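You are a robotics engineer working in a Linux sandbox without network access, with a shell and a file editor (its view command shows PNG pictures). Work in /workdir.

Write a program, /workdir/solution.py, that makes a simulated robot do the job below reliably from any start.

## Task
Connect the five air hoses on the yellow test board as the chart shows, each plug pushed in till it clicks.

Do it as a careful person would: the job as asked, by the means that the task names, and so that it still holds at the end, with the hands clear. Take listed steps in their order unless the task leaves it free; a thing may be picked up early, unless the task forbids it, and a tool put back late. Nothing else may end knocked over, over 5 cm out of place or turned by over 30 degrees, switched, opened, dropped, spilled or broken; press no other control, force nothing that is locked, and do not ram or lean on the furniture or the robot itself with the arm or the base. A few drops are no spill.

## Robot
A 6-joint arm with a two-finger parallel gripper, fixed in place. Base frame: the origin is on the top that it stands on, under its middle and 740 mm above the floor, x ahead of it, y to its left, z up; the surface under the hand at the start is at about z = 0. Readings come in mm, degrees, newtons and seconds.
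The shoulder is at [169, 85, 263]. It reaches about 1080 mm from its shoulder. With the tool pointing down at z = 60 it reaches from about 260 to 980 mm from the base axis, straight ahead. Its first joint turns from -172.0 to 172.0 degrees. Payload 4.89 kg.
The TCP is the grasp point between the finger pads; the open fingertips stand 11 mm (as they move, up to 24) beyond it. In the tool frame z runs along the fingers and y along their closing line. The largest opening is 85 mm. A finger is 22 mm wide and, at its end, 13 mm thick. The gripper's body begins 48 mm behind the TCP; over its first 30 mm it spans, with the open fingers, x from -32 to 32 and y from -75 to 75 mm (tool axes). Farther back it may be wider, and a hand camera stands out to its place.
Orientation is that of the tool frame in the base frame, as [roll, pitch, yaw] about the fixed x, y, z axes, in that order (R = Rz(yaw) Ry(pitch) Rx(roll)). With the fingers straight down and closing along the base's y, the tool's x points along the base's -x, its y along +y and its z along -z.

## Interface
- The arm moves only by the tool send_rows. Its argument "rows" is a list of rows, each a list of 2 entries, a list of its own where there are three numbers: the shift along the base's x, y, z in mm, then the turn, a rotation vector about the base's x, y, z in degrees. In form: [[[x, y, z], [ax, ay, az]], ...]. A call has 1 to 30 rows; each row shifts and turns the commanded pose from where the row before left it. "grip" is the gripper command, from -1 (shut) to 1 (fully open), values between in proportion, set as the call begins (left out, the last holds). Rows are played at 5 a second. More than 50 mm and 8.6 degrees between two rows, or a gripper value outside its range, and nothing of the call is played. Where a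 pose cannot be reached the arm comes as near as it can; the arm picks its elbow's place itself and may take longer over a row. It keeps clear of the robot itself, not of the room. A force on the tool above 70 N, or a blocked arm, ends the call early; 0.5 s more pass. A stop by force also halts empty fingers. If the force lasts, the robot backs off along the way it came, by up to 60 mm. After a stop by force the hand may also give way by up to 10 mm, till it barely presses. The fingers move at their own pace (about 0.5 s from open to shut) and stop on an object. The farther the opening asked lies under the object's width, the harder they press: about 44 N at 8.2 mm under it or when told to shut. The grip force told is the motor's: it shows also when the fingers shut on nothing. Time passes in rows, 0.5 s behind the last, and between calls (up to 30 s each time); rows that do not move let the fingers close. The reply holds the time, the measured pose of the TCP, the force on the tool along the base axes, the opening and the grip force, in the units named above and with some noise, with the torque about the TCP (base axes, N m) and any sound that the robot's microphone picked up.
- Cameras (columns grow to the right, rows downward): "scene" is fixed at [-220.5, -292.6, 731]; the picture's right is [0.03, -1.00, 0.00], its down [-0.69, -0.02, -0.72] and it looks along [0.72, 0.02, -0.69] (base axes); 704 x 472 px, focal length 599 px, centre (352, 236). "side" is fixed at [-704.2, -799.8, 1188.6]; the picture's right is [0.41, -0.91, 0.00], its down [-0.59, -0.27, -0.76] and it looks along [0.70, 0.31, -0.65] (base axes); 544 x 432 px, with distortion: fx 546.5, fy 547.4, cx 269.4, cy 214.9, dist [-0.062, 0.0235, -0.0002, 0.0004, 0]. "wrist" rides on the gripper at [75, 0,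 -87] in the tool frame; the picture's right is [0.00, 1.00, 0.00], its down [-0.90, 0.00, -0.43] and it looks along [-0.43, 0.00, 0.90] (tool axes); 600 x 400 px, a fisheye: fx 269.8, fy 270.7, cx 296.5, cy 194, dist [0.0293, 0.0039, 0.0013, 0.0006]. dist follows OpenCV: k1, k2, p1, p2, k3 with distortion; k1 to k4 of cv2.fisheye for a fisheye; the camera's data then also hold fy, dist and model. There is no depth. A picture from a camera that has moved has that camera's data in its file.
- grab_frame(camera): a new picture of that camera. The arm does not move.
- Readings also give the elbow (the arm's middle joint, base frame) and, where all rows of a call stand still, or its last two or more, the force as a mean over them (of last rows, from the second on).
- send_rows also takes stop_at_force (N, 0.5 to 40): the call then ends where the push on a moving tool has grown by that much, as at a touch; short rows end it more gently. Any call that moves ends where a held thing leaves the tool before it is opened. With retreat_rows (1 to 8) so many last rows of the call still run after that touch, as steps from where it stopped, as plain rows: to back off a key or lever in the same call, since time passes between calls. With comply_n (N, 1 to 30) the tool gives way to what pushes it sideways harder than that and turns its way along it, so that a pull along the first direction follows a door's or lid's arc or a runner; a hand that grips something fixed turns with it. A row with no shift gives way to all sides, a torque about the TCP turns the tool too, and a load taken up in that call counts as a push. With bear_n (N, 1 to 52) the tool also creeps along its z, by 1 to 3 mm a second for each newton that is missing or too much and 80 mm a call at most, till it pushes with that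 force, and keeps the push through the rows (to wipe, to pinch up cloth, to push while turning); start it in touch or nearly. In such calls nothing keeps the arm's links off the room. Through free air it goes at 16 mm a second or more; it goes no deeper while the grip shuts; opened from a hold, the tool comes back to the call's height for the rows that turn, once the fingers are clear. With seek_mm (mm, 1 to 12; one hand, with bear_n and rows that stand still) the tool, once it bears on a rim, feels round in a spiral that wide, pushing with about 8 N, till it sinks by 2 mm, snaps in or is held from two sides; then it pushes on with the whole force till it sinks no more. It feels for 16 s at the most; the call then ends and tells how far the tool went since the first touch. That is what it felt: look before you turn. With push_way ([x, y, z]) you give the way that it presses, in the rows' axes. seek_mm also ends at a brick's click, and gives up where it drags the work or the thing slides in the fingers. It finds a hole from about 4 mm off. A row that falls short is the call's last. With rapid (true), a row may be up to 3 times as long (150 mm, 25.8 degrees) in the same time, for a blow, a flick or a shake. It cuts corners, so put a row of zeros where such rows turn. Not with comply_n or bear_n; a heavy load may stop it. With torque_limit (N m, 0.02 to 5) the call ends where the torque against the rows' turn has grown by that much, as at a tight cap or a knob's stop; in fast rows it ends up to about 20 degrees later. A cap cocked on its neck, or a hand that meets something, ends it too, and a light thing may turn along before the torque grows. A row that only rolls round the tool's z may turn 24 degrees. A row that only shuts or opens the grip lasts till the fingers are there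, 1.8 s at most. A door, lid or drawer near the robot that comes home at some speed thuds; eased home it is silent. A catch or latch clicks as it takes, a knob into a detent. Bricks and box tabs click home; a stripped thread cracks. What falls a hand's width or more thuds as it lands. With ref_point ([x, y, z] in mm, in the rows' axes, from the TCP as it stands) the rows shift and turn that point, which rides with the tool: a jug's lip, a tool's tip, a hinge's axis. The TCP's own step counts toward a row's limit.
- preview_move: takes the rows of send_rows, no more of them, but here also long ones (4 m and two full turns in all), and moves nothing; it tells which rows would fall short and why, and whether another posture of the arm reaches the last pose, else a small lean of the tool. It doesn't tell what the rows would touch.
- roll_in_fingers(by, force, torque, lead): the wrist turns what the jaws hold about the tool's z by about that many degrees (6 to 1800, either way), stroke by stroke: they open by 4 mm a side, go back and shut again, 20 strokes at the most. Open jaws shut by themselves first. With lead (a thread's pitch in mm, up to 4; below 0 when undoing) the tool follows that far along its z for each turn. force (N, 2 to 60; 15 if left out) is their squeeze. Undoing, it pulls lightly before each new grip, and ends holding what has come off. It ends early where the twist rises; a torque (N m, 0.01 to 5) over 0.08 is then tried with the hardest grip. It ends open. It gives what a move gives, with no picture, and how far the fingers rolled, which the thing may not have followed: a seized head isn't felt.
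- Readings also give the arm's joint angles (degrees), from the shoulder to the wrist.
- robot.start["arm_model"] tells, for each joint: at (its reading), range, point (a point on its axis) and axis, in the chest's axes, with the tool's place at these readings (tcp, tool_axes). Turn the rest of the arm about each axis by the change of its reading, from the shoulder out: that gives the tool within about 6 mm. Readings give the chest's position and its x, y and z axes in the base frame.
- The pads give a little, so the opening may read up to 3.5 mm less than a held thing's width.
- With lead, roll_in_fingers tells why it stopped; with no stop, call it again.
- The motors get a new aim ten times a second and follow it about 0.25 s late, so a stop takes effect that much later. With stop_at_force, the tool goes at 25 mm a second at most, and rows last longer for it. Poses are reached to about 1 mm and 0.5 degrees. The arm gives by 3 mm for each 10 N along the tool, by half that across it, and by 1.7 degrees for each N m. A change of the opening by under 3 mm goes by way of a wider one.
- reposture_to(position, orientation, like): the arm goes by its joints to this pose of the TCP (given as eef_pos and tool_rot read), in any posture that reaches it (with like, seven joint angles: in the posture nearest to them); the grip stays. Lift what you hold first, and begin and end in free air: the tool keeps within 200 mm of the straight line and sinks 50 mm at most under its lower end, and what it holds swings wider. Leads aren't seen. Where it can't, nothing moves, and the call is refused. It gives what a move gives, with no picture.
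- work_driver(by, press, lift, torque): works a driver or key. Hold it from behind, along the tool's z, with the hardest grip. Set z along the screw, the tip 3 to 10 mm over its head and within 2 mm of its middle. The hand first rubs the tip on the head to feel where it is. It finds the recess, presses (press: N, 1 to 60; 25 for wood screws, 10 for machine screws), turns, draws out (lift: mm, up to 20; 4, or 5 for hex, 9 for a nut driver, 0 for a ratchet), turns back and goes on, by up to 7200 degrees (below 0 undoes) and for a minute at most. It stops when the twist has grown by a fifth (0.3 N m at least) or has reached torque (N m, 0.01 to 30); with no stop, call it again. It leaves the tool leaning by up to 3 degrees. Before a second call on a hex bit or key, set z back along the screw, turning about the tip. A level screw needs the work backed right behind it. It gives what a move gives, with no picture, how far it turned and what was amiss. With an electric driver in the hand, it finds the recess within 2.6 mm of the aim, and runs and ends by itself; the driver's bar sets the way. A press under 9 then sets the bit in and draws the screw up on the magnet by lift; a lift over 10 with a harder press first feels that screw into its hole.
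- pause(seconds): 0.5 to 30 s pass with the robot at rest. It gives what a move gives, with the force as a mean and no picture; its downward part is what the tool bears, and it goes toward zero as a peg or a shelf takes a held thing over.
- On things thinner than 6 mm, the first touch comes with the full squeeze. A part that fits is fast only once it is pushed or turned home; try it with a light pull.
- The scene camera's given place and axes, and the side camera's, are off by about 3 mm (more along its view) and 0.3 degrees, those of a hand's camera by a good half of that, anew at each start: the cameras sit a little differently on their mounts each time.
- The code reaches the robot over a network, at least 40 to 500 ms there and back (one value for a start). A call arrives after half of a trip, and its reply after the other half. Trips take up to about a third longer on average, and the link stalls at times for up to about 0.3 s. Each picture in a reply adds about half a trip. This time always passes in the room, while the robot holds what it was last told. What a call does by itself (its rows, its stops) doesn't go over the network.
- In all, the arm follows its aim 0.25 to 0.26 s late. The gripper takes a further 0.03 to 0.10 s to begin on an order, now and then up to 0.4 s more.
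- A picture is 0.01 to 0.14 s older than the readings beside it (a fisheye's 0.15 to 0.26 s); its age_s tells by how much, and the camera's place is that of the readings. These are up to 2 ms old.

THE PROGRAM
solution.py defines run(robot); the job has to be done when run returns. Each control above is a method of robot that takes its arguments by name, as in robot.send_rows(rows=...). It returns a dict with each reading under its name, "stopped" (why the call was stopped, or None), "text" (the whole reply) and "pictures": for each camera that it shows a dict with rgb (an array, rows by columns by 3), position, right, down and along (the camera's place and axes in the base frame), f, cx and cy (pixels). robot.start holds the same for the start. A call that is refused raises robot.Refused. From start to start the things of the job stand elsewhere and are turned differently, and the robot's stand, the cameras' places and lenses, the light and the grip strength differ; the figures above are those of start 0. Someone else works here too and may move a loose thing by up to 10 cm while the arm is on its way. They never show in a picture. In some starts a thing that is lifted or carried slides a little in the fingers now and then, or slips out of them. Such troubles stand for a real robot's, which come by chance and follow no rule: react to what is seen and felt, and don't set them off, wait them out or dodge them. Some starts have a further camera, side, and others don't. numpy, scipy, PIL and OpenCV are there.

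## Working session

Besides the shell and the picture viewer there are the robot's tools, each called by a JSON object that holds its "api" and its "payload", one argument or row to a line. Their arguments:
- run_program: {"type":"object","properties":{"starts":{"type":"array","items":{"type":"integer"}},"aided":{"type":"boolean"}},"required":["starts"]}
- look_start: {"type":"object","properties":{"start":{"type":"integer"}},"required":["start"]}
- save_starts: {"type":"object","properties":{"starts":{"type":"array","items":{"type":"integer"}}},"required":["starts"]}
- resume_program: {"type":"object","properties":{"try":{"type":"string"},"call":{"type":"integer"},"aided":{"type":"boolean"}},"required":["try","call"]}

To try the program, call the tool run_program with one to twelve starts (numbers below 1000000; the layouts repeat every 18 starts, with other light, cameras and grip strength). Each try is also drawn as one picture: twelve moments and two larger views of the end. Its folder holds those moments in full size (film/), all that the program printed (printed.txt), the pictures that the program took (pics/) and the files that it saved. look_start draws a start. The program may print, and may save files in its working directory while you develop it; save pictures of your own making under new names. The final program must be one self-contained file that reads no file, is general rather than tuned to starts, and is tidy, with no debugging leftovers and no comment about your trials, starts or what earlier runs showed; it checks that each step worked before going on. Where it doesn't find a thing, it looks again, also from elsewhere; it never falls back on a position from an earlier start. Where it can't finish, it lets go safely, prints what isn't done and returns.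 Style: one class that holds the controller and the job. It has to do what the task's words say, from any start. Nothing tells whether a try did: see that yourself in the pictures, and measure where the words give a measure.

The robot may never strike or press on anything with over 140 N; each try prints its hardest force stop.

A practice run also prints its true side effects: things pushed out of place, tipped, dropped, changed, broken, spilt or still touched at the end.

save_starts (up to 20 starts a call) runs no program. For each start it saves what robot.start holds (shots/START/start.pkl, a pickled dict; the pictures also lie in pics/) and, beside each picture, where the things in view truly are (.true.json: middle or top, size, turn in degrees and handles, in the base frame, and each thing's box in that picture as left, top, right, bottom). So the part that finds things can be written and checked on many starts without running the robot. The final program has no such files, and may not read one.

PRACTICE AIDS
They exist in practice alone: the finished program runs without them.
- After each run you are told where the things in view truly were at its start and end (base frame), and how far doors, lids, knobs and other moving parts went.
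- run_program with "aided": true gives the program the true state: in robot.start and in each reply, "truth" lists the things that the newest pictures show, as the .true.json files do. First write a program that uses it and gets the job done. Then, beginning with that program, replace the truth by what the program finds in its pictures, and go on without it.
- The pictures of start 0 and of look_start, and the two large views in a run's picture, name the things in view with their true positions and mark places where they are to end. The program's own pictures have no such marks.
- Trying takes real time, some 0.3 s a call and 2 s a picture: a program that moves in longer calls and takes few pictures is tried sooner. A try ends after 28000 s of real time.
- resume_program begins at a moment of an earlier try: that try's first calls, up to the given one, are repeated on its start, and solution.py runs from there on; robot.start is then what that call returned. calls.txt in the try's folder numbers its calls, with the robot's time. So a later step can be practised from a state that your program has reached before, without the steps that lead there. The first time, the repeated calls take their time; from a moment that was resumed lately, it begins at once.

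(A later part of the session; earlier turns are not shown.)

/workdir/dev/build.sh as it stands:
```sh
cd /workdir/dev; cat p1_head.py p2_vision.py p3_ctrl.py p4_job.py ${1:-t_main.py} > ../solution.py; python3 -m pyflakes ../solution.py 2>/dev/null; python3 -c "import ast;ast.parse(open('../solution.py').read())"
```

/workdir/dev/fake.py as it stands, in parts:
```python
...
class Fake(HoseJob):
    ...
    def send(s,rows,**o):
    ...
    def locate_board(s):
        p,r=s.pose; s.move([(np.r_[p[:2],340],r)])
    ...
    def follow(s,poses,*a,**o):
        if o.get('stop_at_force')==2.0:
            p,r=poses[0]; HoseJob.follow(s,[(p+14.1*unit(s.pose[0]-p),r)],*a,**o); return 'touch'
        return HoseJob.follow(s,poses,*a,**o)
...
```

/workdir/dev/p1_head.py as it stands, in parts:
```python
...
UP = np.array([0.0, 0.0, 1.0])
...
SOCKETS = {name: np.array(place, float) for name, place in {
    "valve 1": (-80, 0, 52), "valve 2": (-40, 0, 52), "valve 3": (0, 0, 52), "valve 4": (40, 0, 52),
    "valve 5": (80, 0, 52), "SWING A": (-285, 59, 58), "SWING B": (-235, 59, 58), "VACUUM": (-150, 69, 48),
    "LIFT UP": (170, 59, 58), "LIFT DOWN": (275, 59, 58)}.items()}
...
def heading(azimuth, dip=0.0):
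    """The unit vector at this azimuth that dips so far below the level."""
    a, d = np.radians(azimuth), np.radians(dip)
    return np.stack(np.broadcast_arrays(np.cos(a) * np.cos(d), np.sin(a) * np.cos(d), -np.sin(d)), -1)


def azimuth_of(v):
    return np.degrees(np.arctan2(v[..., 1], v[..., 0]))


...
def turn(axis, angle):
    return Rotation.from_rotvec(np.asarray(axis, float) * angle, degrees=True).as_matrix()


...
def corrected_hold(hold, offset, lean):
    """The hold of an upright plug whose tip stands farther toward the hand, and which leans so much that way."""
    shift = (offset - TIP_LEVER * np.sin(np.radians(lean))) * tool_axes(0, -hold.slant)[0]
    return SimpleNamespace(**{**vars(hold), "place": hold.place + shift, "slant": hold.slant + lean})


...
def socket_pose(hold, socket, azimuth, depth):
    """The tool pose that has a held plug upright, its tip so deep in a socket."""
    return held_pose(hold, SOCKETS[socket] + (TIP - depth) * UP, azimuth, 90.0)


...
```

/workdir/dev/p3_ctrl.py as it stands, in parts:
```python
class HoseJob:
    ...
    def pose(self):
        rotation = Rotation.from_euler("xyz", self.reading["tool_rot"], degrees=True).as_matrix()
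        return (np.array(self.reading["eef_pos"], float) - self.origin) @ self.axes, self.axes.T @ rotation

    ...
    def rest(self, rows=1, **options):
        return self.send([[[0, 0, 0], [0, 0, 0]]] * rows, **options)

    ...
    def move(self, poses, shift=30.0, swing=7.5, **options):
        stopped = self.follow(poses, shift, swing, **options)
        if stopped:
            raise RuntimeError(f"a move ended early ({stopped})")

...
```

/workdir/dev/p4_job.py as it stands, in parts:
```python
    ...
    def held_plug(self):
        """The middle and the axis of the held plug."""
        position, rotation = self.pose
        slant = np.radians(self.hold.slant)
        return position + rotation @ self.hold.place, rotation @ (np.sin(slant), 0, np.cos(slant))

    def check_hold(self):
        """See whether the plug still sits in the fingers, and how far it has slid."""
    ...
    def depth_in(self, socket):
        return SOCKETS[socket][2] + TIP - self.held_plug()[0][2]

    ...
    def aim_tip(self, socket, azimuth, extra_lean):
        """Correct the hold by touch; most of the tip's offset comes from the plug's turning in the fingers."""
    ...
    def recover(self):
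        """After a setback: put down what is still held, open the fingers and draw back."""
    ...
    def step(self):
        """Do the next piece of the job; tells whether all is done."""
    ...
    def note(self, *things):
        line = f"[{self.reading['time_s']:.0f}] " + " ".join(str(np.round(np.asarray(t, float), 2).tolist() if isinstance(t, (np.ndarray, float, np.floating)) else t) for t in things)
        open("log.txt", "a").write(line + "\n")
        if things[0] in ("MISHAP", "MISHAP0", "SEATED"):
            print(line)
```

```bash
cd /workdir/runs; python3 - <<'E'
import re,glob,numpy as np
rows=[]
for f in sorted(glob.glob('01[789]*/log.txt')):
    L=open(f).read().split('\n'); cur={}
    for l in L:
        if ' hold ' in l and 'plug' not in l: grip=l.split()[3]; sl=l.split()[-1]
        if 'true off' in l and ', 90.0, 0.0]' in l:
            try: cur={'off':eval(l.split('true off')[1])}
            except: cur={}
        if ' feel ' in l: cur['feel']=float(l.split()[-1])
        if ' lean ' in l: cur['lean']=float(l.split()[2])*float(l.split()[3])
        if ' push ' in l: cur['d0']=float(l.split()[3]); cur['xy0']=eval(re.findall(r'\[[-\d., ]+\]',l)[1]); cur['t0']=int(l[1:l.index(']')])
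        if ' seek ' in l: m=re.search(r'(\S+) (\[[-\d., ]+\]) \[',l[8:]); cur['d1']=float(m[1]); cur['xy1']=eval(m[2]); cur['s']='snap' in l; cur['dt']=int(l[1:l.index(']')])-cur['t0']
        if ' press ' in l and 'again' not in l and 'd0' in cur:
            cur['d2']=float(l.split()[3]); cur['ok']='snap' in l; cur['run']=f[:11]; cur['grip']=grip; rows.append(cur); cur={}
print(len(rows),sum(r['ok'] for r in rows),'snap in seek',sum(r.get('s',False) for r in rows), 'no seek',sum('d1' not in r for r in rows))
for r in sorted(rows,key=lambda r:(r['ok'],r.get('s',0),-abs((r.get('off') or [0]*5)[4]-r.get('lean',0))))[:45]:
    o=r.get('off') or [0]*5
    print(r['run'],r['grip'],'ok' if r['ok'] else 'NO',r.get('s'),'lean err %.1f side %.1f'%(o[4]-r.get('lean',0),o[3]),'feel',r.get('feel'),'d',r['d0'],r.get('d1'),r['d2'],'dt',r.get('dt'),'move',np.round(np.subtract(r.get('xy1',r['xy0']),r['xy0']),1))
E
```

```text
126 112 snap in seek 110 no seek 0
018_start0/ 44.0 NO False lean err 37.5 side -2.5 feel -1.78 d 3.1 4.34 4.44 dt 11 move [-1.1 -0.7]
018_start0/ 44.0 NO False lean err 34.6 side -3.4 feel 0.65 d 3.15 4.32 4.33 dt 11 move [-0.4 -0.1]
018_start0/ 44.0 NO False lean err 29.9 side -5.2 feel 9.84 d 1.16 5.24 5.15 dt 9 move [-0.5 -1.5]
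018_start0/ 44.0 NO False lean err 28.3 side -3.3 feel -0.06 d 2.77 4.88 5.06 dt 12 move [ 2.  -0.5]
019_start9/ 27.6 NO False lean err 18.4 side -1.9 feel -1.3 d 0.23 6.25 7.75 dt 15 move [ 1.3 -2.7]
019_start9/ 27.6 NO False lean err 14.2 side -0.6 feel -1.86 d -0.11 7.12 7.65 dt 11 move [ 0.5 -4.4]
019_start6/ 31.7 NO False lean err -7.0 side -3.0 feel -0.02 d 1.1 7.42 7.42 dt 3 move [-1.7 -1.3]
019_start7/ 25.5 NO False lean err -5.9 side 0.8 feel 1.82 d 4.14 8.24 8.26 dt 15 move [0.3 0.2]
019_start7/ 26.4 NO False lean err -3.2 side -0.8 feel 0.16 d 2.27 9.16 9.25 dt 11 move [ 0.3 -0.4]
017_start2/ 43.3 NO False lean err -2.3 side -0.0 feel 1.4 d 2.73 7.96 7.97 dt 14 move [0.6 0. ]
019_start6/ 31.7 NO False lean err 1.5 side 0.0 feel 0.3 d 5.28 8.55 8.54 dt 8 move [ 0.2 -1.5]
019_start6/ 31.7 NO False lean err -1.5 side -3.0 feel 4.58 d 2.11 7.14 7.19 dt 6 move [-0.8 -1.7]
019_start6/ 31.7 NO False lean err 1.5 side -3.0 feel 0.3 d 2.74 8.72 8.67 dt 10 move [-0.2 -0.5]
019_start5/ 24.2 NO False lean err -1.0 side -2.6 feel 1.52 d 3.06 8.59 9.44 dt 6 move [-1.2 -1.3]
019_start1/ 22.8 ok False lean err 8.1 side 1.2 feel 1.52 d -0.09 7.01 10.75 dt 7 move [ 0.9 -1.1]
019_start7/ 26.0 ok False lean err 2.6 side 0.0 feel -1.57 d 1.38 8.63 11.01 dt 4 move [0.9 0.5]
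019_start1/ 23.7 ok True lean err -9.5 side 2.1 feel 3.55 d 5.04 14.34 14.32 dt 8 move [1.1 2.9]
019_start11 22.2 ok True lean err 8.0 side -2.4 feel 0.95 d 3.54 14.62 14.59 dt 5 move [-0.2 -3.7]
019_start1/ 22.6 ok True lean err 7.0 side 3.2 feel 10.2 d 3.61 12.97 13.34 dt 5 move [-0.6 -2.1]
019_start6/ 32.1 ok True lean err 6.9 side -3.0 feel -0.54 d 3.22 12.19 12.18 dt 6 move [-0.2 -2.8]
019_start1/ 23.1 ok True lean err 6.3 side -0.6 feel 1.88 d 3.39 11.26 11.2 dt 4 move [-0.3 -1.3]
019_start7/ 25.3 ok True lean err 5.3 side -1.1 feel 2.78 d 2.85 11.29 11.26 dt 5 move [ 0.2 -0.7]
019_start11 22.5 ok True lean err -4.9 side -0.5 feel 1.19 d 2.27 10.73 10.65 dt 4 move [ 0.  -1.3]
019_start9/ 27.7 ok True lean err 4.8 side -2.8 feel 1.04 d 2.88 10.77 10.77 dt 9 move [ 0.2 -1. ]
017_start0/ 43.8 ok True lean err -4.7 side -1.1 feel 1.01 d 1.44 11.24 11.22 dt 5 move [1.  0.1]
019_start9/ 27.6 ok True lean err 4.5 side 1.1 feel 0.68 d -1.33 9.98 10.06 dt 5 move [ 0.9 -2.1]
019_start1/ 23.0 ok True lean err -4.2 side 1.1 feel 0.04 d 0.92 11.31 11.28 dt 4 move [-0.3 -0.7]
019_start9/ 27.7 ok True lean err -4.0 side 2.0 feel 1.0 d 3.12 11.3 11.36 dt 5 move [-0.6 -0.7]
017_start2/ 44.2 ok True lean err 3.8 side -1.0 feel 1.26 d 0.45 10.73 10.73 dt 4 move [-0.6 -1.5]
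018_start4/ 20.1 ok True lean err -3.7 side 2.9 feel 1.78 d 0.99 12.3 12.48 dt 4 move [-0.  -3.3]
019_start5/ 24.2 ok True lean err 3.6 side 1.5 feel 2.47 d 4.28 12.76 12.79 dt 5 move [-0.6 -2.2]
019_start1/ 22.8 ok True lean err 3.6 side -0.2 feel 2.16 d 3.91 11.47 11.46 dt 4 move [-0.6 -1.2]
019_start5/ 23.2 ok True lean err -3.5 side 0.0 feel 2.12 d 3.23 11.54 11.53 dt 4 move [ 0.6 -0.4]
018_start4/ 21.0 ok True lean err 3.5 side -4.0 feel 1.18 d 3.54 11.65 11.69 dt 4 move [ 0.3 -2.1]
019_start7/ 25.3 ok True lean err 3.5 side -2.9 feel 3.33 d 4.12 11.98 11.96 dt 4 move [ 0.1 -1. ]
017_start0/ 43.8 ok True lean err -3.4 side -1.0 feel 0.37 d 0.89 11.37 11.37 dt 11 move [1.2 0.1]
017_start4/ 20.8 ok True lean err -3.4 side 1.5 feel 0.49 d 1.77 11.27 11.36 dt 4 move [-0.4 -0.2]
017_start0/ 43.1 ok True lean err -3.3 side -1.0 feel 0.31 d 3.56 11.34 11.36 dt 6 move [ 0.2 -0.1]
019_start5/ 23.5 ok True lean err -3.2 side -1.7 feel 0.46 d 3.87 11.86 11.8 dt 8 move [0.6 0.8]
017_start0/ 44.4 ok True lean err -3.2 side -3.9 feel 0.88 d 0.38 10.91 10.95 dt 5 move [ 0.9 -0.5]
017_start2/ 44.1 ok True lean err -3.2 side -1.0 feel 0.25 d 0.31 10.96 10.89 dt 3 move [-0.5  0.2]
017_start2/ 44.1 ok True lean err -3.2 side -0.0 feel 1.95 d 3.03 11.16 11.16 dt 4 move [ 0.4 -0.3]
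017_start0/ 43.9 ok True lean err -3.2 side -1.0 feel 0.23 d 2.35 11.3 11.21 dt 4 move [ 0.6 -0.3]
017_start0/ 44.0 ok True lean err -3.1 side -1.0 feel 0.2 d 2.41 11.18 11.18 dt 6 move [ 0.8 -0.3]
018_start0/ 43.7 ok True lean err -3.0 side -0.8 feel 0.03 d 1.5 11.02 10.89 dt 4 move [-0.2  0.1]
```

```bash
cd /workdir/dev; cat > t_exp.py <<'E'


class Exp(HoseJob):
    def tilted(self, hold, socket, azimuth, depth, side):
        position, rotation = socket_pose(hold, socket, azimuth, depth)
        tip = SOCKETS[socket] - depth * UP
        r = turn(heading(azimuth), side)
        return tip + r @ (position - tip), r @ rotation

    def say(self, tag, socket):
        self.note("   ", tag, "SNAP" if "snap" in self.heard else "-", self.depth_in(socket), (self.held_plug()[0] - SOCKETS[socket])[:2], self.reading["force"], self.reading["torque"], str(self.reading["stopped"])[:60])

    def wiggle(self, socket, azimuth, force, lean=5.0, side=3.0, **more):
        a, b = self.axes @ heading(azimuth + 90), self.axes @ heading(azimuth)
        marks = [(0, 0)] + [(r * np.cos(t), r * np.sin(t)) for r, t in zip(np.minimum(np.arange(1, 15) / 4, 1), np.radians(np.arange(14) * 45.0))] + [(0, 0), (0, 0)]
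        steps = np.diff(np.array(marks), axis=0)
        rows = [[[0, 0, 0], (lean * u * a + side * v * b).tolist()] for u, v in steps]
        ref = self.axes @ (SOCKETS[socket] - 4 * UP - self.pose[0])
        self.send(rows, bear_n=force, push_way=[0, 0, -1], ref_point=ref.tolist(), **more)

    def push_in(self, socket):
        azimuth = azimuth_of(self.pose[1][:, 0])
        rng = np.random.default_rng(int(self.reading["time_s"] * 10))
        stuck = int(rng.integers(5))
        for trial in range(26):
            self.check_hold()
            self.aim_tip(socket, azimuth, 0)
            lean, side = rng.choice([-14, -9, 0, 9, 14]), rng.choice([-5, -3, 0, 3, 5])
            hold = corrected_hold(self.hold, 0, lean)
            self.note("TRIAL", lean, side)
            self.move([self.tilted(hold, socket, azimuth, depth, side) for depth in (-10.0, -5.0)], 5.0, 3.0, settle=2)
            self.heard = ""
            stopped = self.follow([self.tilted(hold, socket, azimuth, 7.0, side)], 1.5, stop_at_force=4.0)
            self.say("push", socket)
            if stopped and self.depth_in(socket) < 6.5:
                self.rest(5, bear_n=16, seek_mm=3, push_way=[0, 0, -1])
                self.say("seek", socket)
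            for k in range(3):
                if "snap" in self.heard or self.depth_in(socket) < 3:
                    break
                way = "ABCDE"[(stuck + k) % 5]
                try:
                    if way == "A":
                        position, rotation = self.pose
                        self.follow([(position - (24 - self.depth_in(socket)) * UP, rotation)], 1.0, stop_at_force=27.0)
                    elif way == "B":
                        self.rest(14, bear_n=20, comply_n=1.5, push_way=[0, 0, -1])
                    elif way == "C":
                        self.wiggle(socket, azimuth, 18)
                    elif way == "D":
                        self.rest(3, grip=17.5 / 42.5 - 1)
                        self.rest(4, grip=-1.0)
                        self.say("regrip", socket)
                        position, rotation = self.pose
                        self.follow([(position - (21 - self.depth_in(socket)) * UP, rotation)], 1.0, stop_at_force=18.0)
                    else:
                        self.wiggle(socket, azimuth, 18, comply_n=2)
                except self.robot.Refused as e:
                    self.note("refused", way, str(e)[:200])
                self.say(f"WAY{k} " + way, socket)
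            else:
                k = 3
            stuck += k > 0
            self.move([(self.pose[0] + 25 * UP, self.pose[1])], 3.0)
            self.move([socket_pose(self.hold, socket, azimuth, -18.0)], 5.0, settle=2)
            self.heard = ""
            self.count += 1
            if self.count >= 40:
                break
        raise RuntimeError("enough")

    def work(self):
        self.count = 0
        self.locate_board()
        for _ in range(5):
            try:
                self.step()
            except (RuntimeError, self.robot.Refused) as trouble:
                self.note("MISHAP", str(trouble)[:120])
                self.recover()
            if self.count >= 40:
                break


def run(robot):
    Exp(robot).work()
E
sh build.sh t_exp.py
```

```text
(no output)
```

{"api": "run_program", "payload": {
  "starts": [0,6,11,1],
  "aided": true
}}

```text
start 0: the program ran to its end; ended at 1826 s after 650 calls; force stops 1, the hardest at 83 N; side effects: none; picture: runs/020_start0/film.png
truly, at the start (base frame, mm): green air hose middle [437.0, -216.0, 5.0]; green hose plug middle [255.0, -161.0, 16.0], turned 158.0 degrees; green hose plug middle [625.0, -246.0, 7.0], turned 173.0 degrees; orange air hose middle [540.0, -345.0, 4.0]; orange hose plug middle [349.0, -357.0, 7.0], turned 179.0 degrees; orange hose plug middle [730.0, -332.0, 7.0], turned -179.0 degrees; yellow air hose middle [383.0, -312.0, 4.0]; yellow hose plug middle [192.0, -320.0, 7.0], turned 177.0 degrees; yellow hose plug middle [574.0, -309.0, 7.0], turned 176.0 degrees; red air hose middle [507.0, -226.0, 7.0]; red hose plug middle [331.0, -295.0, 7.0], turned 30.0 degrees; red hose plug middle [694.0, -194.0, 7.0], turned -178.0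 degrees; blue air hose middle [467.0, -329.0, 4.0]; blue hose plug middle [276.0, -327.0, 7.0], turned -176.0 degrees; blue hose plug middle [658.0, -326.0, 7.0], turned 171.0 degrees
truly, at the end (base frame, mm): green air hose middle [439.0, -213.0, 5.0]; green hose plug middle [255.0, -165.0, 16.0], turned 164.0 degrees; green hose plug middle [627.0, -247.0, 7.0], turned 174.0 degrees; orange air hose middle [539.0, -351.0, 4.0]; orange hose plug middle [351.0, -383.0, 7.0], turned 178.0 degrees; orange hose plug middle [729.0, -332.0, 7.0], turned 177.0 degrees; yellow air hose middle [540.0, -274.0, 10.0]; yellow hose plug middle [697.0, -167.0, 17.0], turned -138.0 degrees; yellow hose plug middle [372.0, -364.0, 7.0], turned -128.0 degrees; red air hose middle [398.0, -255.0, 7.0]; red hose plug middle [584.0, -224.0, 8.0], turned 177.0 degrees; red hose plug middle [212.0, -295.0, 7.0], turned -170.0 degrees; blue air hose middle [467.0, -341.0, 4.0]; blue hose plug middle [285.0, -391.0, 7.0], turned -113.0 degrees; blue hose plug middle [656.0, -326.0, 7.0], turned 161.0 degrees
[485] MISHAP the yellow plug sits badly in the fingers
[762] MISHAP a move ended early (stopped in row 5: the held thing left the tool; the commanded pose is now the measured one)
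[932] MISHAP the red plug sits badly in the fingers
[1446] MISHAP a move ended early (the arm fell short)
[1798] MISHAP enough

start 6: the program ran to its end; ended at 1527 s after 537 calls; force stops 0; side effects: none; picture: runs/020_start6/film.png
truly, at the start (base frame, mm): green air hose middle [183.0, 443.0, 7.0]; green hose plug middle [113.0, 269.0, 7.0], turned -83.0 degrees; green hose plug middle [301.0, 589.0, 7.0], turned 14.0 degrees; orange air hose middle [268.0, 473.0, 4.0]; orange hose plug middle [264.0, 282.0, 7.0], turned -88.0 degrees; orange hose plug middle [270.0, 664.0, 7.0], turned -91.0 degrees; yellow air hose middle [178.0, 363.0, 4.0]; yellow hose plug middle [167.0, 172.0, 7.0], turned -84.0 degrees; yellow hose plug middle [186.0, 553.0, 7.0], turned -92.0 degrees; red air hose middle [129.0, 540.0, 4.0]; red hose plug middle [109.0, 350.0, 7.0], turned -85.0 degrees; red hose plug middle [147.0, 730.0, 7.0], turned -104.0 degrees; blue air hose middle [213.0, 480.0, 4.0]; blue hose plug middle [228.0, 290.0, 7.0], turned -73.0 degrees; blue hose plug middle [198.0, 671.0, 7.0], turned -107.0 degrees
truly, at the end (base frame, mm): green air hose middle [156.0, 441.0, 5.0]; green hose plug middle [99.0, 259.0, 7.0], turned -122.0 degrees; green hose plug middle [218.0, 622.0, 8.0], turned 60.0 degrees; orange air hose middle [275.0, 473.0, 4.0]; orange hose plug middle [264.0, 283.0, 7.0], turned -93.0 degrees; orange hose plug middle [304.0, 662.0, 7.0], turned -79.0 degrees; yellow air hose middle [45.0, 606.0, 43.0]; yellow hose plug middle [46.0, 465.0, 55.0], turned 137.0 degrees; yellow hose plug middle [113.0, 778.0, 10.0], turned 165.0 degrees; red air hose middle [168.0, 346.0, 7.0]; red hose plug middle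 [146.0, 536.0, 7.0], turned -83.0 degrees; red hose plug middle [196.0, 158.0, 8.0], turned -78.0 degrees; blue air hose middle [213.0, 480.0, 4.0]; blue hose plug middle [228.0, 290.0, 7.0], turned -74.0 degrees; blue hose plug middle [198.0, 670.0, 7.0], turned -85.0 degrees
[176] MISHAP the yellow plug sits badly in the fingers
[1071] MISHAP enough
[1501] MISHAP enough

start 11: the program ran to its end; ended at 1274 s after 489 calls; force stops 1, the hardest at 70 N; side effects: orange hose a on the floor; orange hose b on the floor; yellow hose a on the floor; yellow hose b on the floor; blue hose a on the floor; blue hose b on the floor; picture: runs/020_start11/film.png
truly, at the start (base frame, mm): green air hose middle [728.0, -37.0, 4.0]; green hose plug middle [537.0, -35.0, 7.0], turned 179.0 degrees; green hose plug middle [919.0, -39.0, 7.0], turned 173.0 degrees; orange air hose middle [785.0, -174.0, 4.0]; orange hose plug middle [594.0, -174.0, 7.0], turned 173.0 degrees; orange hose plug middle [976.0, -172.0, 7.0], turned 176.0 degrees; yellow air hose middle [860.0, -70.0, 4.0]; yellow hose plug middle [671.0, -93.0, 7.0], turned -180.0 degrees; yellow hose plug middle [1050.0, -46.0, 7.0], turned -177.0 degrees; red air hose middle [834.0, 8.0, 4.0]; red hose plug middle [643.0, 6.0, 7.0], turned -166.0 degrees; red hose plug middle [1025.0, 10.0, 7.0], turned 162.0 degrees; blue air hose middle [772.0, -137.0, 4.0]; blue hose plug middle [581.0, -135.0, 7.0], turned -167.0 degrees; blue hose plug middle [963.0, -137.0, 7.0], turned 158.0 degrees
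truly, at the end (base frame, mm): green air hose middle [791.0, -119.0, 5.0]; green hose plug middle [603.0, -101.0, 7.0], turned 2.0 degrees; green hose plug middle [975.0, -170.0, 7.0], turned 132.0 degrees; orange air hose middle [755.0, -308.0, -734.0]; orange hose plug middle [938.0, -364.0, -733.0], turned 74.0 degrees; orange hose plug middle [571.0, -256.0, -732.0], turned -108.0 degrees; yellow air hose middle [752.0, -260.0, -731.0]; yellow hose plug middle [636.0, -408.0, -732.0], turned 123.0 degrees; yellow hose plug middle [867.0, -108.0, -733.0], turned -37.0 degrees; red air hose middle [834.0, 12.0, 4.0]; red hose plug middle [643.0, 5.0, 7.0], turned -170.0 degrees; red hose plug middle [1025.0, 16.0, 7.0], turned 168.0 degrees; blue air hose middle [705.0, -332.0, -736.0]; blue hose plug middle [883.0, -402.0, -733.0], turned -12.0 degrees; blue hose plug middle [529.0, -259.0, -733.0], turned -37.0 degrees; air plan chart middle [839.0, 322.0, 133.0], turned 0.0 degrees
[124] MISHAP a move ended early (the arm fell short)
[148] MISHAP0 heard ['snap', 'pop']
[1076] MISHAP enough
[1222] MISHAP the yellow plug sits badly in the fingers

start 1: the program ran to its end; ended at 1220 s after 462 calls; force stops 1, the hardest at 70 N; side effects: none; picture: runs/020_start1/film.png
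truly, at the start (base frame, mm): green air hose middle [436.0, -244.0, 4.0]; green hose plug middle [245.0, -237.0, 7.0], turned -179.0 degrees; green hose plug middle [627.0, -252.0, 7.0], turned 175.0 degrees; orange air hose middle [557.0, -361.0, 4.0]; orange hose plug middle [366.0, -364.0, 7.0], turned 175.0 degrees; orange hose plug middle [748.0, -355.0, 7.0], turned -178.0 degrees; yellow air hose middle [471.0, -287.0, 4.0]; yellow hose plug middle [280.0, -289.0, 7.0], turned 174.0 degrees; yellow hose plug middle [662.0, -285.0, 7.0], turned 176.0 degrees; red air hose middle [505.0, -222.0, 4.0]; red hose plug middle [317.0, -187.0, 7.0], turned 170.0 degrees; red hose plug middle [695.0, -232.0, 7.0], turned 176.0 degrees; blue air hose middle [424.0, -328.0, 4.0]; blue hose plug middle [237.0, -360.0, 7.0], turned -149.0 degrees; blue hose plug middle [615.0, -324.0, 7.0], turned 152.0 degrees; air plan chart middle [431.0, 107.0, 133.0], turned 10.0 degrees
truly, at the end (base frame, mm): green air hose middle [436.0, -247.0, 4.0]; green hose plug middle [245.0, -252.0, 7.0], turned -174.0 degrees; green hose plug middle [627.0, -252.0, 7.0], turned 167.0 degrees; orange air hose middle [557.0, -357.0, 4.0]; orange hose plug middle [366.0, -360.0, 7.0], turned 175.0 degrees; orange hose plug middle [748.0, -356.0, 7.0], turned 172.0 degrees; yellow air hose middle [297.0, -212.0, 36.0]; yellow hose plug middle [143.0, -321.0, 8.0], turned -146.0 degrees; yellow hose plug middle [455.0, -111.0, 57.0], turned 90.0 degrees; red air hose middle [393.0, -234.0, 8.0]; red hose plug middle [578.0, -190.0, 7.0], turned 49.0 degrees; red hose plug middle [213.0, -277.0, 9.0], turned 174.0 degrees; blue air hose middle [419.0, -336.0, 4.0]; blue hose plug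 middle [229.0, -360.0, 7.0], turned -160.0 degrees; blue hose plug middle [609.0, -321.0, 7.0], turned 166.0 degrees; air plan chart middle [459.0, 104.0, 133.0], turned 10.0 degrees
[156] MISHAP the yellow plug sits badly in the fingers
[734] MISHAP a move ended early (stopped in row 5: the held thing left the tool; the commanded pose is now the measured one)
[910] MISHAP the red plug sits badly in the fingers
[1196] MISHAP a move ended early (stopped in row 10: the held thing left the tool; the commanded pose is now the measured one)
[1201] MISHAP0 heard ['snap', 'pop']
```

```bash
cd /workdir/runs; python3 - <<'E'
import re,glob,collections
tot=collections.Counter()
for f in sorted(glob.glob('020*/log.txt')):
    print('==',f)
    out='';
    for l in open(f):
        t=l.split()
        if 'true off' in l and ', 90.0, 0.0]' in l:
            try: o=eval(l.split('true off')[1])
            except: o=None
            off=o
        if t[1]=='lean': ln=float(t[2])*float(t[3])
        if t[1]=='TRIAL':
            if out and 'WAY' in out: print(out)
            out=f"{t[0]} err {(off[4]-ln-int(t[2])) if off and len(off)>4 else 0:.0f} ({t[2]},{t[3]})"
        if t[1]=='seek': out+=f" seek {t[2]} {t[3]}"; tot['seek',t[2]]+=1
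        if t[1]=='regrip': out+=f" rg {t[2]}"
        if t[1].startswith('WAY'): out+=f" | {t[1]}{t[2]} {t[3]} {t[4]} {t[5]}{t[6]}"+(' STOP:'+' '.join(t[13:19]) if t[13]!='None' and t[2] in 'BCE' else ''); tot[t[2],t[3]]+=1
        if t[1] in('MISHAP','refused'): print(out); out=''; print(l.strip()[:200])
print(sorted(tot.items()))
E
```

```text
== 020_start0/log.txt
[89] err 9 (-9,-3) seek - 7.71 | WAY0E SNAP 12.06 [-0.48,-0.7]
[151] err -13 (14,0) seek - 5.77 | WAY0A - 5.87 [6.67,-0.57] | WAY1B - 6.34 [7.42,-0.51] | WAY2C - 6.37 [7.33,-0.5]
[186] err -15 (14,0) seek - 5.65 | WAY0B - 6.77 [8.76,-0.19] | WAY1C - 6.74 [8.28,-0.11] rg - | WAY2D - 8.53 [8.28,-0.52]
[223] err 13 (14,-5) seek - 5.76 | WAY0C - 7.25 [7.64,1.63] rg - | WAY1D - 8.04 [8.25,1.8] | WAY2E - 7.94 [8.17,1.87]
[257] err 16 (9,-5) seek - 10.08 rg - | WAY0D SNAP 11.14 [8.91,0.24]
[326] err 10 (0,0) seek - 6.64 | WAY0E - 11.84 [7.2,-3.8] | WAY1A - 11.78 [7.48,-4.0] | WAY2B - 11.51 [8.01,-3.99]
[380] err -39 (9,-3) seek - 9.98 | WAY0A - 9.92 [7.52,-2.29] | WAY1B - 10.09 [8.53,-3.06] | WAY2C - 10.09 [8.65,-3.11]
[446] err -39 (9,-5) seek - 9.74 | WAY0B - 10.05 [5.85,-1.39] | WAY1C - 10.08 [6.06,-1.26] rg - | WAY2D - 10.32 [8.47,-0.53]
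[485] MISHAP the yellow plug sits badly in the fingers
[556] err -16 (14,-5) seek - 5.53 | WAY0C - 6.72 [5.72,1.55] rg - | WAY1D - 10.4 [6.55,1.84] | WAY2E SNAP 14.32 [10.28,0.12]
[599] err 17 (0,-5) seek - 4.25 rg - | WAY0D - 8.77 [4.41,0.64] | WAY1E SNAP 13.4 [8.57,0.74]
[648] err -22 (9,0) | WAY0E - 10.41 [8.51,-1.65] | WAY1A - 10.74 [7.92,-2.37] | WAY2B - 10.37 [8.94,-2.71]
[675] err -9 (-9,-3) seek - 9.45 | WAY0A - 15.47 [1.06,-0.29] | WAY1B - 14.83 [0.91,0.06] | WAY2C - 14.87 [1.23,-0.06]
[742] err -30 (-14,5) | WAY0B - 14.39 [-5.44,-1.86] | WAY1C - 14.73 [-4.21,-1.78] rg - | WAY2D - 14.2 [-3.76,-1.66]
[762] MISHAP a move ended early (stopped in row 5: the held thing left the tool; the commanded pose is now the measured one)
[856] err 17 (-14,0) seek - 5.44 | WAY0C - 7.53 [-3.66,-0.36] rg - | WAY1D - 10.32 [-3.8,-0.35] | WAY2E SNAP 12.42 [-1.77,0.01]
[898] err -21 (14,0) seek - 5.19 rg - | WAY0D - 13.71 [7.23,0.3] | WAY1E - 14.0 [9.57,0.48] | WAY2A - 13.83 [8.95,-0.55]
[932] MISHAP the red plug sits badly in the fingers
[1010] err -12 (14,3) seek - 6.24 | WAY0A - 6.17 [6.67,-1.86] | WAY1B - 8.23 [6.02,-2.02] | WAY2C - 6.87 [9.52,-1.74] STOP:stopped in row 10: the force
[1041] err 12 (-14,0) seek - 9.88 | WAY0B SNAP 14.12 [-1.28,-0.08]
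[1095] err -9 (9,-3) seek - 6.55 | WAY0C - 8.48 [5.01,0.98] rg - | WAY1D SNAP 12.11 [5.0,0.28]
[1128] err 17 (0,5) seek - 5.05 rg - | WAY0D - 6.44 [1.53,-2.67] | WAY1E SNAP 12.06 [3.32,-1.95]
[1257] err -5 (14,-3) seek - 7.09 | WAY0E SNAP 10.36 [5.24,-0.59]
[1283] err 20 (-9,5) seek - 4.13 | WAY0A - 4.69 [-2.76,-1.69] | WAY1B - 5.0 [-1.32,-1.7] | WAY2C - 6.71 [-0.67,-1.59]
[1344] err -8 (14,3) seek - 7.55 | WAY0B - 8.27 [8.5,-2.31] | WAY1C - 9.06 [9.15,-1.89] rg - | WAY2D - 8.84 [9.14,-2.4]
[1379] err 15 (14,0) seek - 8.25 | WAY0C - 8.37 [9.97,-1.91] rg - | WAY1D - 8.21 [9.75,-2.35] | WAY2E - 8.2 [12.84,-1.33]
[1415] err 39 (-14,-5) seek - 3.07 rg - | WAY0D - 9.77 [-4.65,-0.19] | WAY1E - 15.57 [5.11,-2.83] | WAY2A - 15.64 [5.23,-2.92]
[1446] MISHAP a move ended early (the arm fell short)
[1570] err -14 (14,-3) seek - 5.35 | WAY0E - 6.7 [5.82,0.57] | WAY1A - 7.27 [6.05,0.5] | WAY2B - 7.77 [7.4,0.98]
[1610] err -9 (9,0) seek - 6.66 | WAY0A - 7.24 [4.15,-0.44] | WAY1B - 7.75 [5.14,-0.73] | WAY2C - 8.28 [4.75,-0.64]
[1645] err 8 (-9,5) seek - 5.54 | WAY0B SNAP 10.35 [-0.45,-1.99]
[1674] err -9 (9,0) seek - 6.27 | WAY0C - 8.06 [5.02,-1.06] rg - | WAY1D SNAP 12.19 [4.89,-0.76]
[1714] err 1 (14,-3) seek - 9.51 rg SNAP | WAY0D SNAP 10.53 [6.62,-0.12]
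[1767] err 34 (-14,-3) seek - 3.4 | WAY0E - 4.94 [-6.63,-0.1] | WAY1A - 12.9 [-6.75,-0.24] | WAY2B - 13.88 [-6.31,-0.08]
[1798] MISHAP enough
== 020_start1/log.txt
[87] err 16 (-14,-5) seek - 6.14 | WAY0A SNAP 15.29 [-0.47,0.17]
[118] err -20 (9,5) seek - 9.5 | WAY0B - 10.46 [-4.05,-11.9] | WAY1C - 10.45 [-3.66,-11.87] rg - | WAY2D - 8.99 [-3.78,-12.74]
[156] MISHAP the yellow plug sits badly in the fingers
[231] err -9 (9,3) seek - 7.17 | WAY0C SNAP 12.47 [2.69,-1.46]
[281] err 6 (0,5) seek - 7.58 rg - | WAY0D SNAP 11.61 [2.72,-2.15]
[309] err 15 (-9,-3) seek - 4.05 | WAY0E - 10.71 [1.22,0.77] | WAY1A - 12.89 [1.38,-0.14] | WAY2B SNAP 13.41 [1.59,-0.74]
[342] err -8 (9,5) seek - 10.04 | WAY0A - 12.44 [5.9,-1.33] | WAY1B - 13.21 [6.13,-1.75] | WAY2C - 13.72 [5.74,-1.88]
[375] err -5 (9,-5) seek - 5.36 | WAY0B - 6.2 [3.78,-0.27] | WAY1C - 8.43 [4.1,-0.53] rg - | WAY2D - 7.92 [4.09,-0.55]
[410] err -3 (14,-5) seek - 5.24 | WAY0C - 8.08 [6.03,-0.85] rg - | WAY1D - 7.75 [6.03,-1.06] | WAY2E - 9.26 [6.47,-0.9]
[453] err 0 (14,3) seek - 6.68 rg - | WAY0D - 7.92 [6.88,-1.8] | WAY1E - 9.35 [7.56,-1.25] | WAY2A - 9.36 [7.66,-1.16]
[536] err 17 (0,5) seek - 6.26 | WAY0E - 8.16 [5.48,-2.69] | WAY1A - 8.28 [5.47,-2.78] | WAY2B - 8.07 [6.19,-2.81]
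[669] err -13 (14,3) seek - 3.28 | WAY0A - 5.03 [7.24,-1.79] | WAY1B - 5.43 [8.57,-2.04] | WAY2C - 5.93 [9.17,-1.84]
[709] err 7 (-14,5) seek - 5.94 | WAY0B - 6.43 [-1.43,-3.03] | WAY1C - 7.02 [-0.52,-2.68] rg - | WAY2D - 5.91 [-0.42,-3.15]
[734] MISHAP a move ended early (stopped in row 5: the held thing left the tool; the commanded pose is now the measured one)
[828] err -8 (9,-5) seek - 7.62 | WAY0E - 11.26 [5.91,0.07] | WAY1A - 17.39 [6.96,-0.12] | WAY2B - 17.46 [6.91,-0.13]
[889] err -9 (9,0) | WAY0A - 16.57 [6.63,-0.88] | WAY1B - 16.53 [6.62,-0.88] | WAY2C - 16.56 [7.22,-0.77]
[910] MISHAP the red plug sits badly in the fingers
[1023] err 3 (0,5) seek - 10.64 | WAY0E SNAP 15.26 [3.63,-2.22]
[1057] err 10 (-9,-3) seek - 6.37 | WAY0A SNAP 11.98 [-0.17,-0.34]
[1086] err 10 (-9,0) seek - 8.75 | WAY0B SNAP 13.03 [-0.54,-1.3]
[1121] err -11 (9,0) seek - 7.99 | WAY0C - 11.16 [2.97,-0.59] rg - | WAY1D SNAP 12.66 [3.07,-0.79]
[1176] err 10 (0,-3) seek - 6.68 rg - | WAY0D - 8.59 [2.32,0.33] | WAY1E SNAP 10.16 [3.34,0.5]
[1196] MISHAP a move ended early (stopped in row 10: the held thing left the tool; the commanded pose is now the measured one)
== 020_start11/log.txt
[100] err 13 (-14,-5) seek - 4.79 | WAY0E - 7.89 [1.27,-1.84] | WAY1A SNAP 15.87 [0.72,-0.65]
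[124] MISHAP a move ended early (the arm fell short)
[219] err -8 (0,-5) seek - 7.44 rg - | WAY0D - 10.31 [-0.8,-0.87] | WAY1E SNAP 13.91 [-2.37,-0.1]
[258] err -13 (14,-5) seek - 4.82 | WAY0E - 4.82 [-6.02,0.43] STOP:stopped in row 2: the arm | WAY1A - 4.79 [-6.01,0.43] | WAY2B - 4.79 [-6.01,0.43] STOP:stopped in row 3: the arm
[286] err -15 (14,-3) seek - 5.03 | WAY0A - 5.0 [-5.84,2.55] | WAY1B - 4.9 [-5.84,2.55] STOP:stopped in row 3: the arm | WAY2C - 4.46 [-5.74,2.15] STOP:stopped in row 2: the arm
[314] err 17 (-14,5) seek - 4.43 | WAY0B - 5.23 [4.07,1.87] | WAY1C - 7.59 [2.97,2.06] rg - | WAY2D - 8.02 [3.03,2.02]
[356] err 9 (-14,0) seek - 6.72 | WAY0C SNAP 11.75 [3.52,-1.14]
[391] err 8 (-14,-3) seek - 10.12 rg - | WAY0D - 10.3 [3.26,-0.68] | WAY1E SNAP 11.17 [1.97,-1.64]
[425] err -17 (9,0) seek - 5.99 | WAY0E - 6.25 [-6.25,1.06] STOP:stopped in row 10: the arm | WAY1A - 5.92 [-6.45,1.16] | WAY2B - 5.32 [-6.54,1.49] STOP:stopped in row 3: the arm
[454] err 7 (-14,5) seek - 8.77 | WAY0A - 8.72 [3.22,1.65] | WAY1B - 9.01 [2.64,1.72] | WAY2C - 9.06 [3.06,1.36]
[492] err 5 (-14,5) seek - 8.06 | WAY0B - 8.38 [5.6,2.07] | WAY1C - 8.35 [5.33,2.16] rg - | WAY2D - 8.64 [5.07,2.12]
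[533] err 2 (-9,0) seek - 9.69 | WAY0C - 10.1 [3.19,-0.55] rg - | WAY1D - 9.85 [3.07,-0.21] | WAY2E SNAP 10.74 [0.97,-1.49]
[570] err 4 (-14,5) seek - 8.38 rg - | WAY0D - 8.46 [3.55,1.9] | WAY1E - 9.14 [1.81,0.91] | WAY2A - 8.59 [1.78,1.12]
[610] err 8 (-14,5) seek - 8.23 | WAY0E SNAP 11.26 [3.48,-0.02]
[639] err 8 (-14,-3) seek - 10.94 | WAY0A SNAP 11.79 [3.71,-1.22]
[664] err -1 (-9,-5) seek - 9.34 | WAY0B - 10.93 [1.19,-1.75] | WAY1C SNAP 11.37 [1.97,-1.79]
[694] err -7 (0,-3) seek - 6.71 | WAY0C SNAP 9.46 [0.28,-0.84]
[723] err -4 (0,0) seek - 7.52 rg - | WAY0D - 7.49 [0.42,0.36] | WAY1E - 8.59 [-0.94,-0.6] | WAY2A - 8.5 [-1.25,-0.77]
[768] err -1 (0,-3) seek - 7.1 | WAY0E - 8.45 [-1.41,-0.35] | WAY1A - 8.28 [-1.5,-0.49] | WAY2B - 8.39 [-1.73,-0.66]
[805] err 13 (-14,-3) seek - 5.32 | WAY0A - 11.25 [4.54,-1.66] | WAY1B - 11.36 [4.08,-1.48] | WAY2C - 11.48 [4.05,-1.4]
[839] err -1 (-9,3) seek - 3.74 | WAY0B - 4.53 [-2.24,1.48] | WAY1C - 4.76 [-2.28,1.16] rg - | WAY2D - 4.13 [-2.48,1.75]
[873] err 20 (-9,-5) seek - 3.91 | WAY0C - 6.03 [2.7,-1.64] rg - | WAY1D - 7.18 [2.48,-1.4] | WAY2E - 7.87 [0.63,-2.26]
[984] err -0 (0,-5) seek - 5.54 rg - | WAY0D - 5.45 [-0.8,-2.16] | WAY1E - 5.94 [-2.35,-2.65] | WAY2A - 5.64 [-2.29,-2.66]
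[1051] err 7 (0,-5) seek - 4.26 | WAY0E - 4.85 [-0.66,-1.82] | WAY1A - 4.56 [-0.77,-1.83] | WAY2B - 4.72 [-1.45,-2.24]
[1076] MISHAP enough
[1159] err 8 (-9,-5) seek - 5.45 | WAY0A - 11.93 [2.37,-2.38] | WAY1B - 11.91 [2.29,-2.39] | WAY2C - 13.2 [1.11,-1.6]
[1194] err -13 (9,5) seek - 4.56 | WAY0B - 5.13 [-3.59,4.25] | WAY1C - 3.73 [-3.8,3.94] STOP:stopped in row 10: the force rg - | WAY2D - 5.72 [-5.65,4.93]
[1222] MISHAP the yellow plug sits badly in the fingers
== 020_start6/log.txt
[89] err 9 (-9,-3) seek - 5.67 | WAY0E SNAP 10.08 [0.84,-1.59]
[119] err 1 (0,-5) seek - 7.94 | WAY0A SNAP 10.08 [-2.38,-0.52]
[158] err -10 (14,0) seek - 4.71 | WAY0B - 4.61 [-6.16,2.68] STOP:stopped in row 2: the arm | WAY1C - 4.1 [-6.3,2.8] STOP:stopped in row 2: the arm rg - | WAY2D - 2.96 [-6.39,2.79]
[176] MISHAP the yellow plug sits badly in the fingers
[320] err 13 (-14,3) seek - 5.83 | WAY0B - 6.99 [1.51,3.84] | WAY1C - 8.15 [1.33,3.76] rg - | WAY2D SNAP 12.33 [1.66,3.39]
[452] err 2 (-9,5) seek - 8.14 | WAY0C SNAP 11.62 [-0.2,2.81]
[502] err 9 (-14,0) seek - 7.55 rg - | WAY0D SNAP 12.1 [2.76,3.04]
[564] err 5 (-14,-5) seek - 7.72 | WAY0E SNAP 12.6 [3.15,1.64]
[649] err 6 (-14,5) seek - 7.65 | WAY0A SNAP 12.88 [2.31,3.72]
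[679] err -23 (14,-3) seek - 4.1 | WAY0B - 4.09 [-5.53,-3.78] | WAY1C - 4.11 [-5.5,-3.81] rg - | WAY2D - 6.04 [-5.43,-4.0]
[724] err 4 (-9,-5) seek - 8.78 | WAY0C SNAP 11.24 [1.01,0.32]
[784] err 6 (-9,3) seek - 9.17 rg - | WAY0D SNAP 11.25 [0.1,2.56]
[816] err -3 (0,-3) seek - 7.96 | WAY0E SNAP 11.28 [-0.56,-0.15]
[844] err -13 (9,0) seek - 5.4 | WAY0A - 5.4 [-4.64,-1.35] | WAY1B - 5.53 [-4.75,-1.54] | WAY2C - 5.53 [-4.75,-1.54]
[885] err 7 (-14,0) seek - 6.36 | WAY0B SNAP 11.42 [1.17,2.18]
[914] err -18 (14,-5) seek - 4.63 | WAY0C - 4.63 [-4.24,-3.44] rg - | WAY1D - 6.44 [-4.14,-3.58] | WAY2E - 6.44 [-4.14,-3.58]
[990] err 12 (0,3) seek - 6.5 rg - | WAY0D SNAP 10.88 [-2.45,0.15]
[1023] err 8 (0,3) seek - 5.87 | WAY0E SNAP 12.06 [-3.81,-0.38]
[1050] err -6 (9,0) seek - 7.37 | WAY0A - 7.7 [-5.09,-1.93] | WAY1B - 8.19 [-5.55,-2.42] | WAY2C - 9.91 [-5.52,-2.96]
[1071] MISHAP enough
[1160] err 12 (-14,3) seek - 5.89 rg - | WAY0D - 6.61 [4.98,0.6] | WAY1E - 7.91 [3.56,-0.4] | WAY2A SNAP 12.2 [2.12,0.47]
[1201] err -21 (14,-3) seek - 4.87 | WAY0E - 3.92 [-6.97,1.31] STOP:stopped in row 2: the arm | WAY1A - 3.52 [-7.05,1.35] | WAY2B - 2.84 [-7.34,1.5] STOP:stopped in row 2: the arm
[1226] err -16 (9,-5) seek - 5.23 | WAY0A - 5.6 [-4.86,0.78] | WAY1B - 5.67 [-5.62,1.21] STOP:stopped in row 14: the arm | WAY2C - 5.33 [-5.71,1.21] STOP:stopped in row 2: the arm
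[1264] err -5 (0,-5) seek - 7.38 | WAY0B - 7.96 [-1.99,-1.61] | WAY1C SNAP 11.32 [-0.87,-1.17]
[1303] err 4 (-9,5) seek - 7.79 | WAY0C SNAP 11.41 [2.64,1.01]
[1338] err 10 (-14,3) seek - 6.99 rg - | WAY0D SNAP 10.84 [3.76,0.42]
[1369] err 8 (-14,-5) seek - 8.49 | WAY0E SNAP 12.54 [2.92,-0.95]
[1425] err -0 (-9,-5) seek - 7.57 | WAY0A SNAP 11.66 [2.07,-2.4]
[1454] err -9 (0,-5) seek - 7.47 | WAY0B - 8.01 [-1.45,-0.21] | WAY1C SNAP 11.63 [-0.71,-0.71]
[1488] err 4 (-9,0) seek SNAP 12.55
[1501] MISHAP enough
[(('A', '-'), 34), (('A', 'SNAP'), 8), (('B', '-'), 44), (('B', 'SNAP'), 5), (('C', '-'), 41), (('C', 'SNAP'), 9), (('D', '-'), 33), (('D', 'SNAP'), 11), (('E', '-'), 25), (('E', 'SNAP'), 17), (('seek', '-'), 121), (('seek', 'SNAP'), 16)]
```

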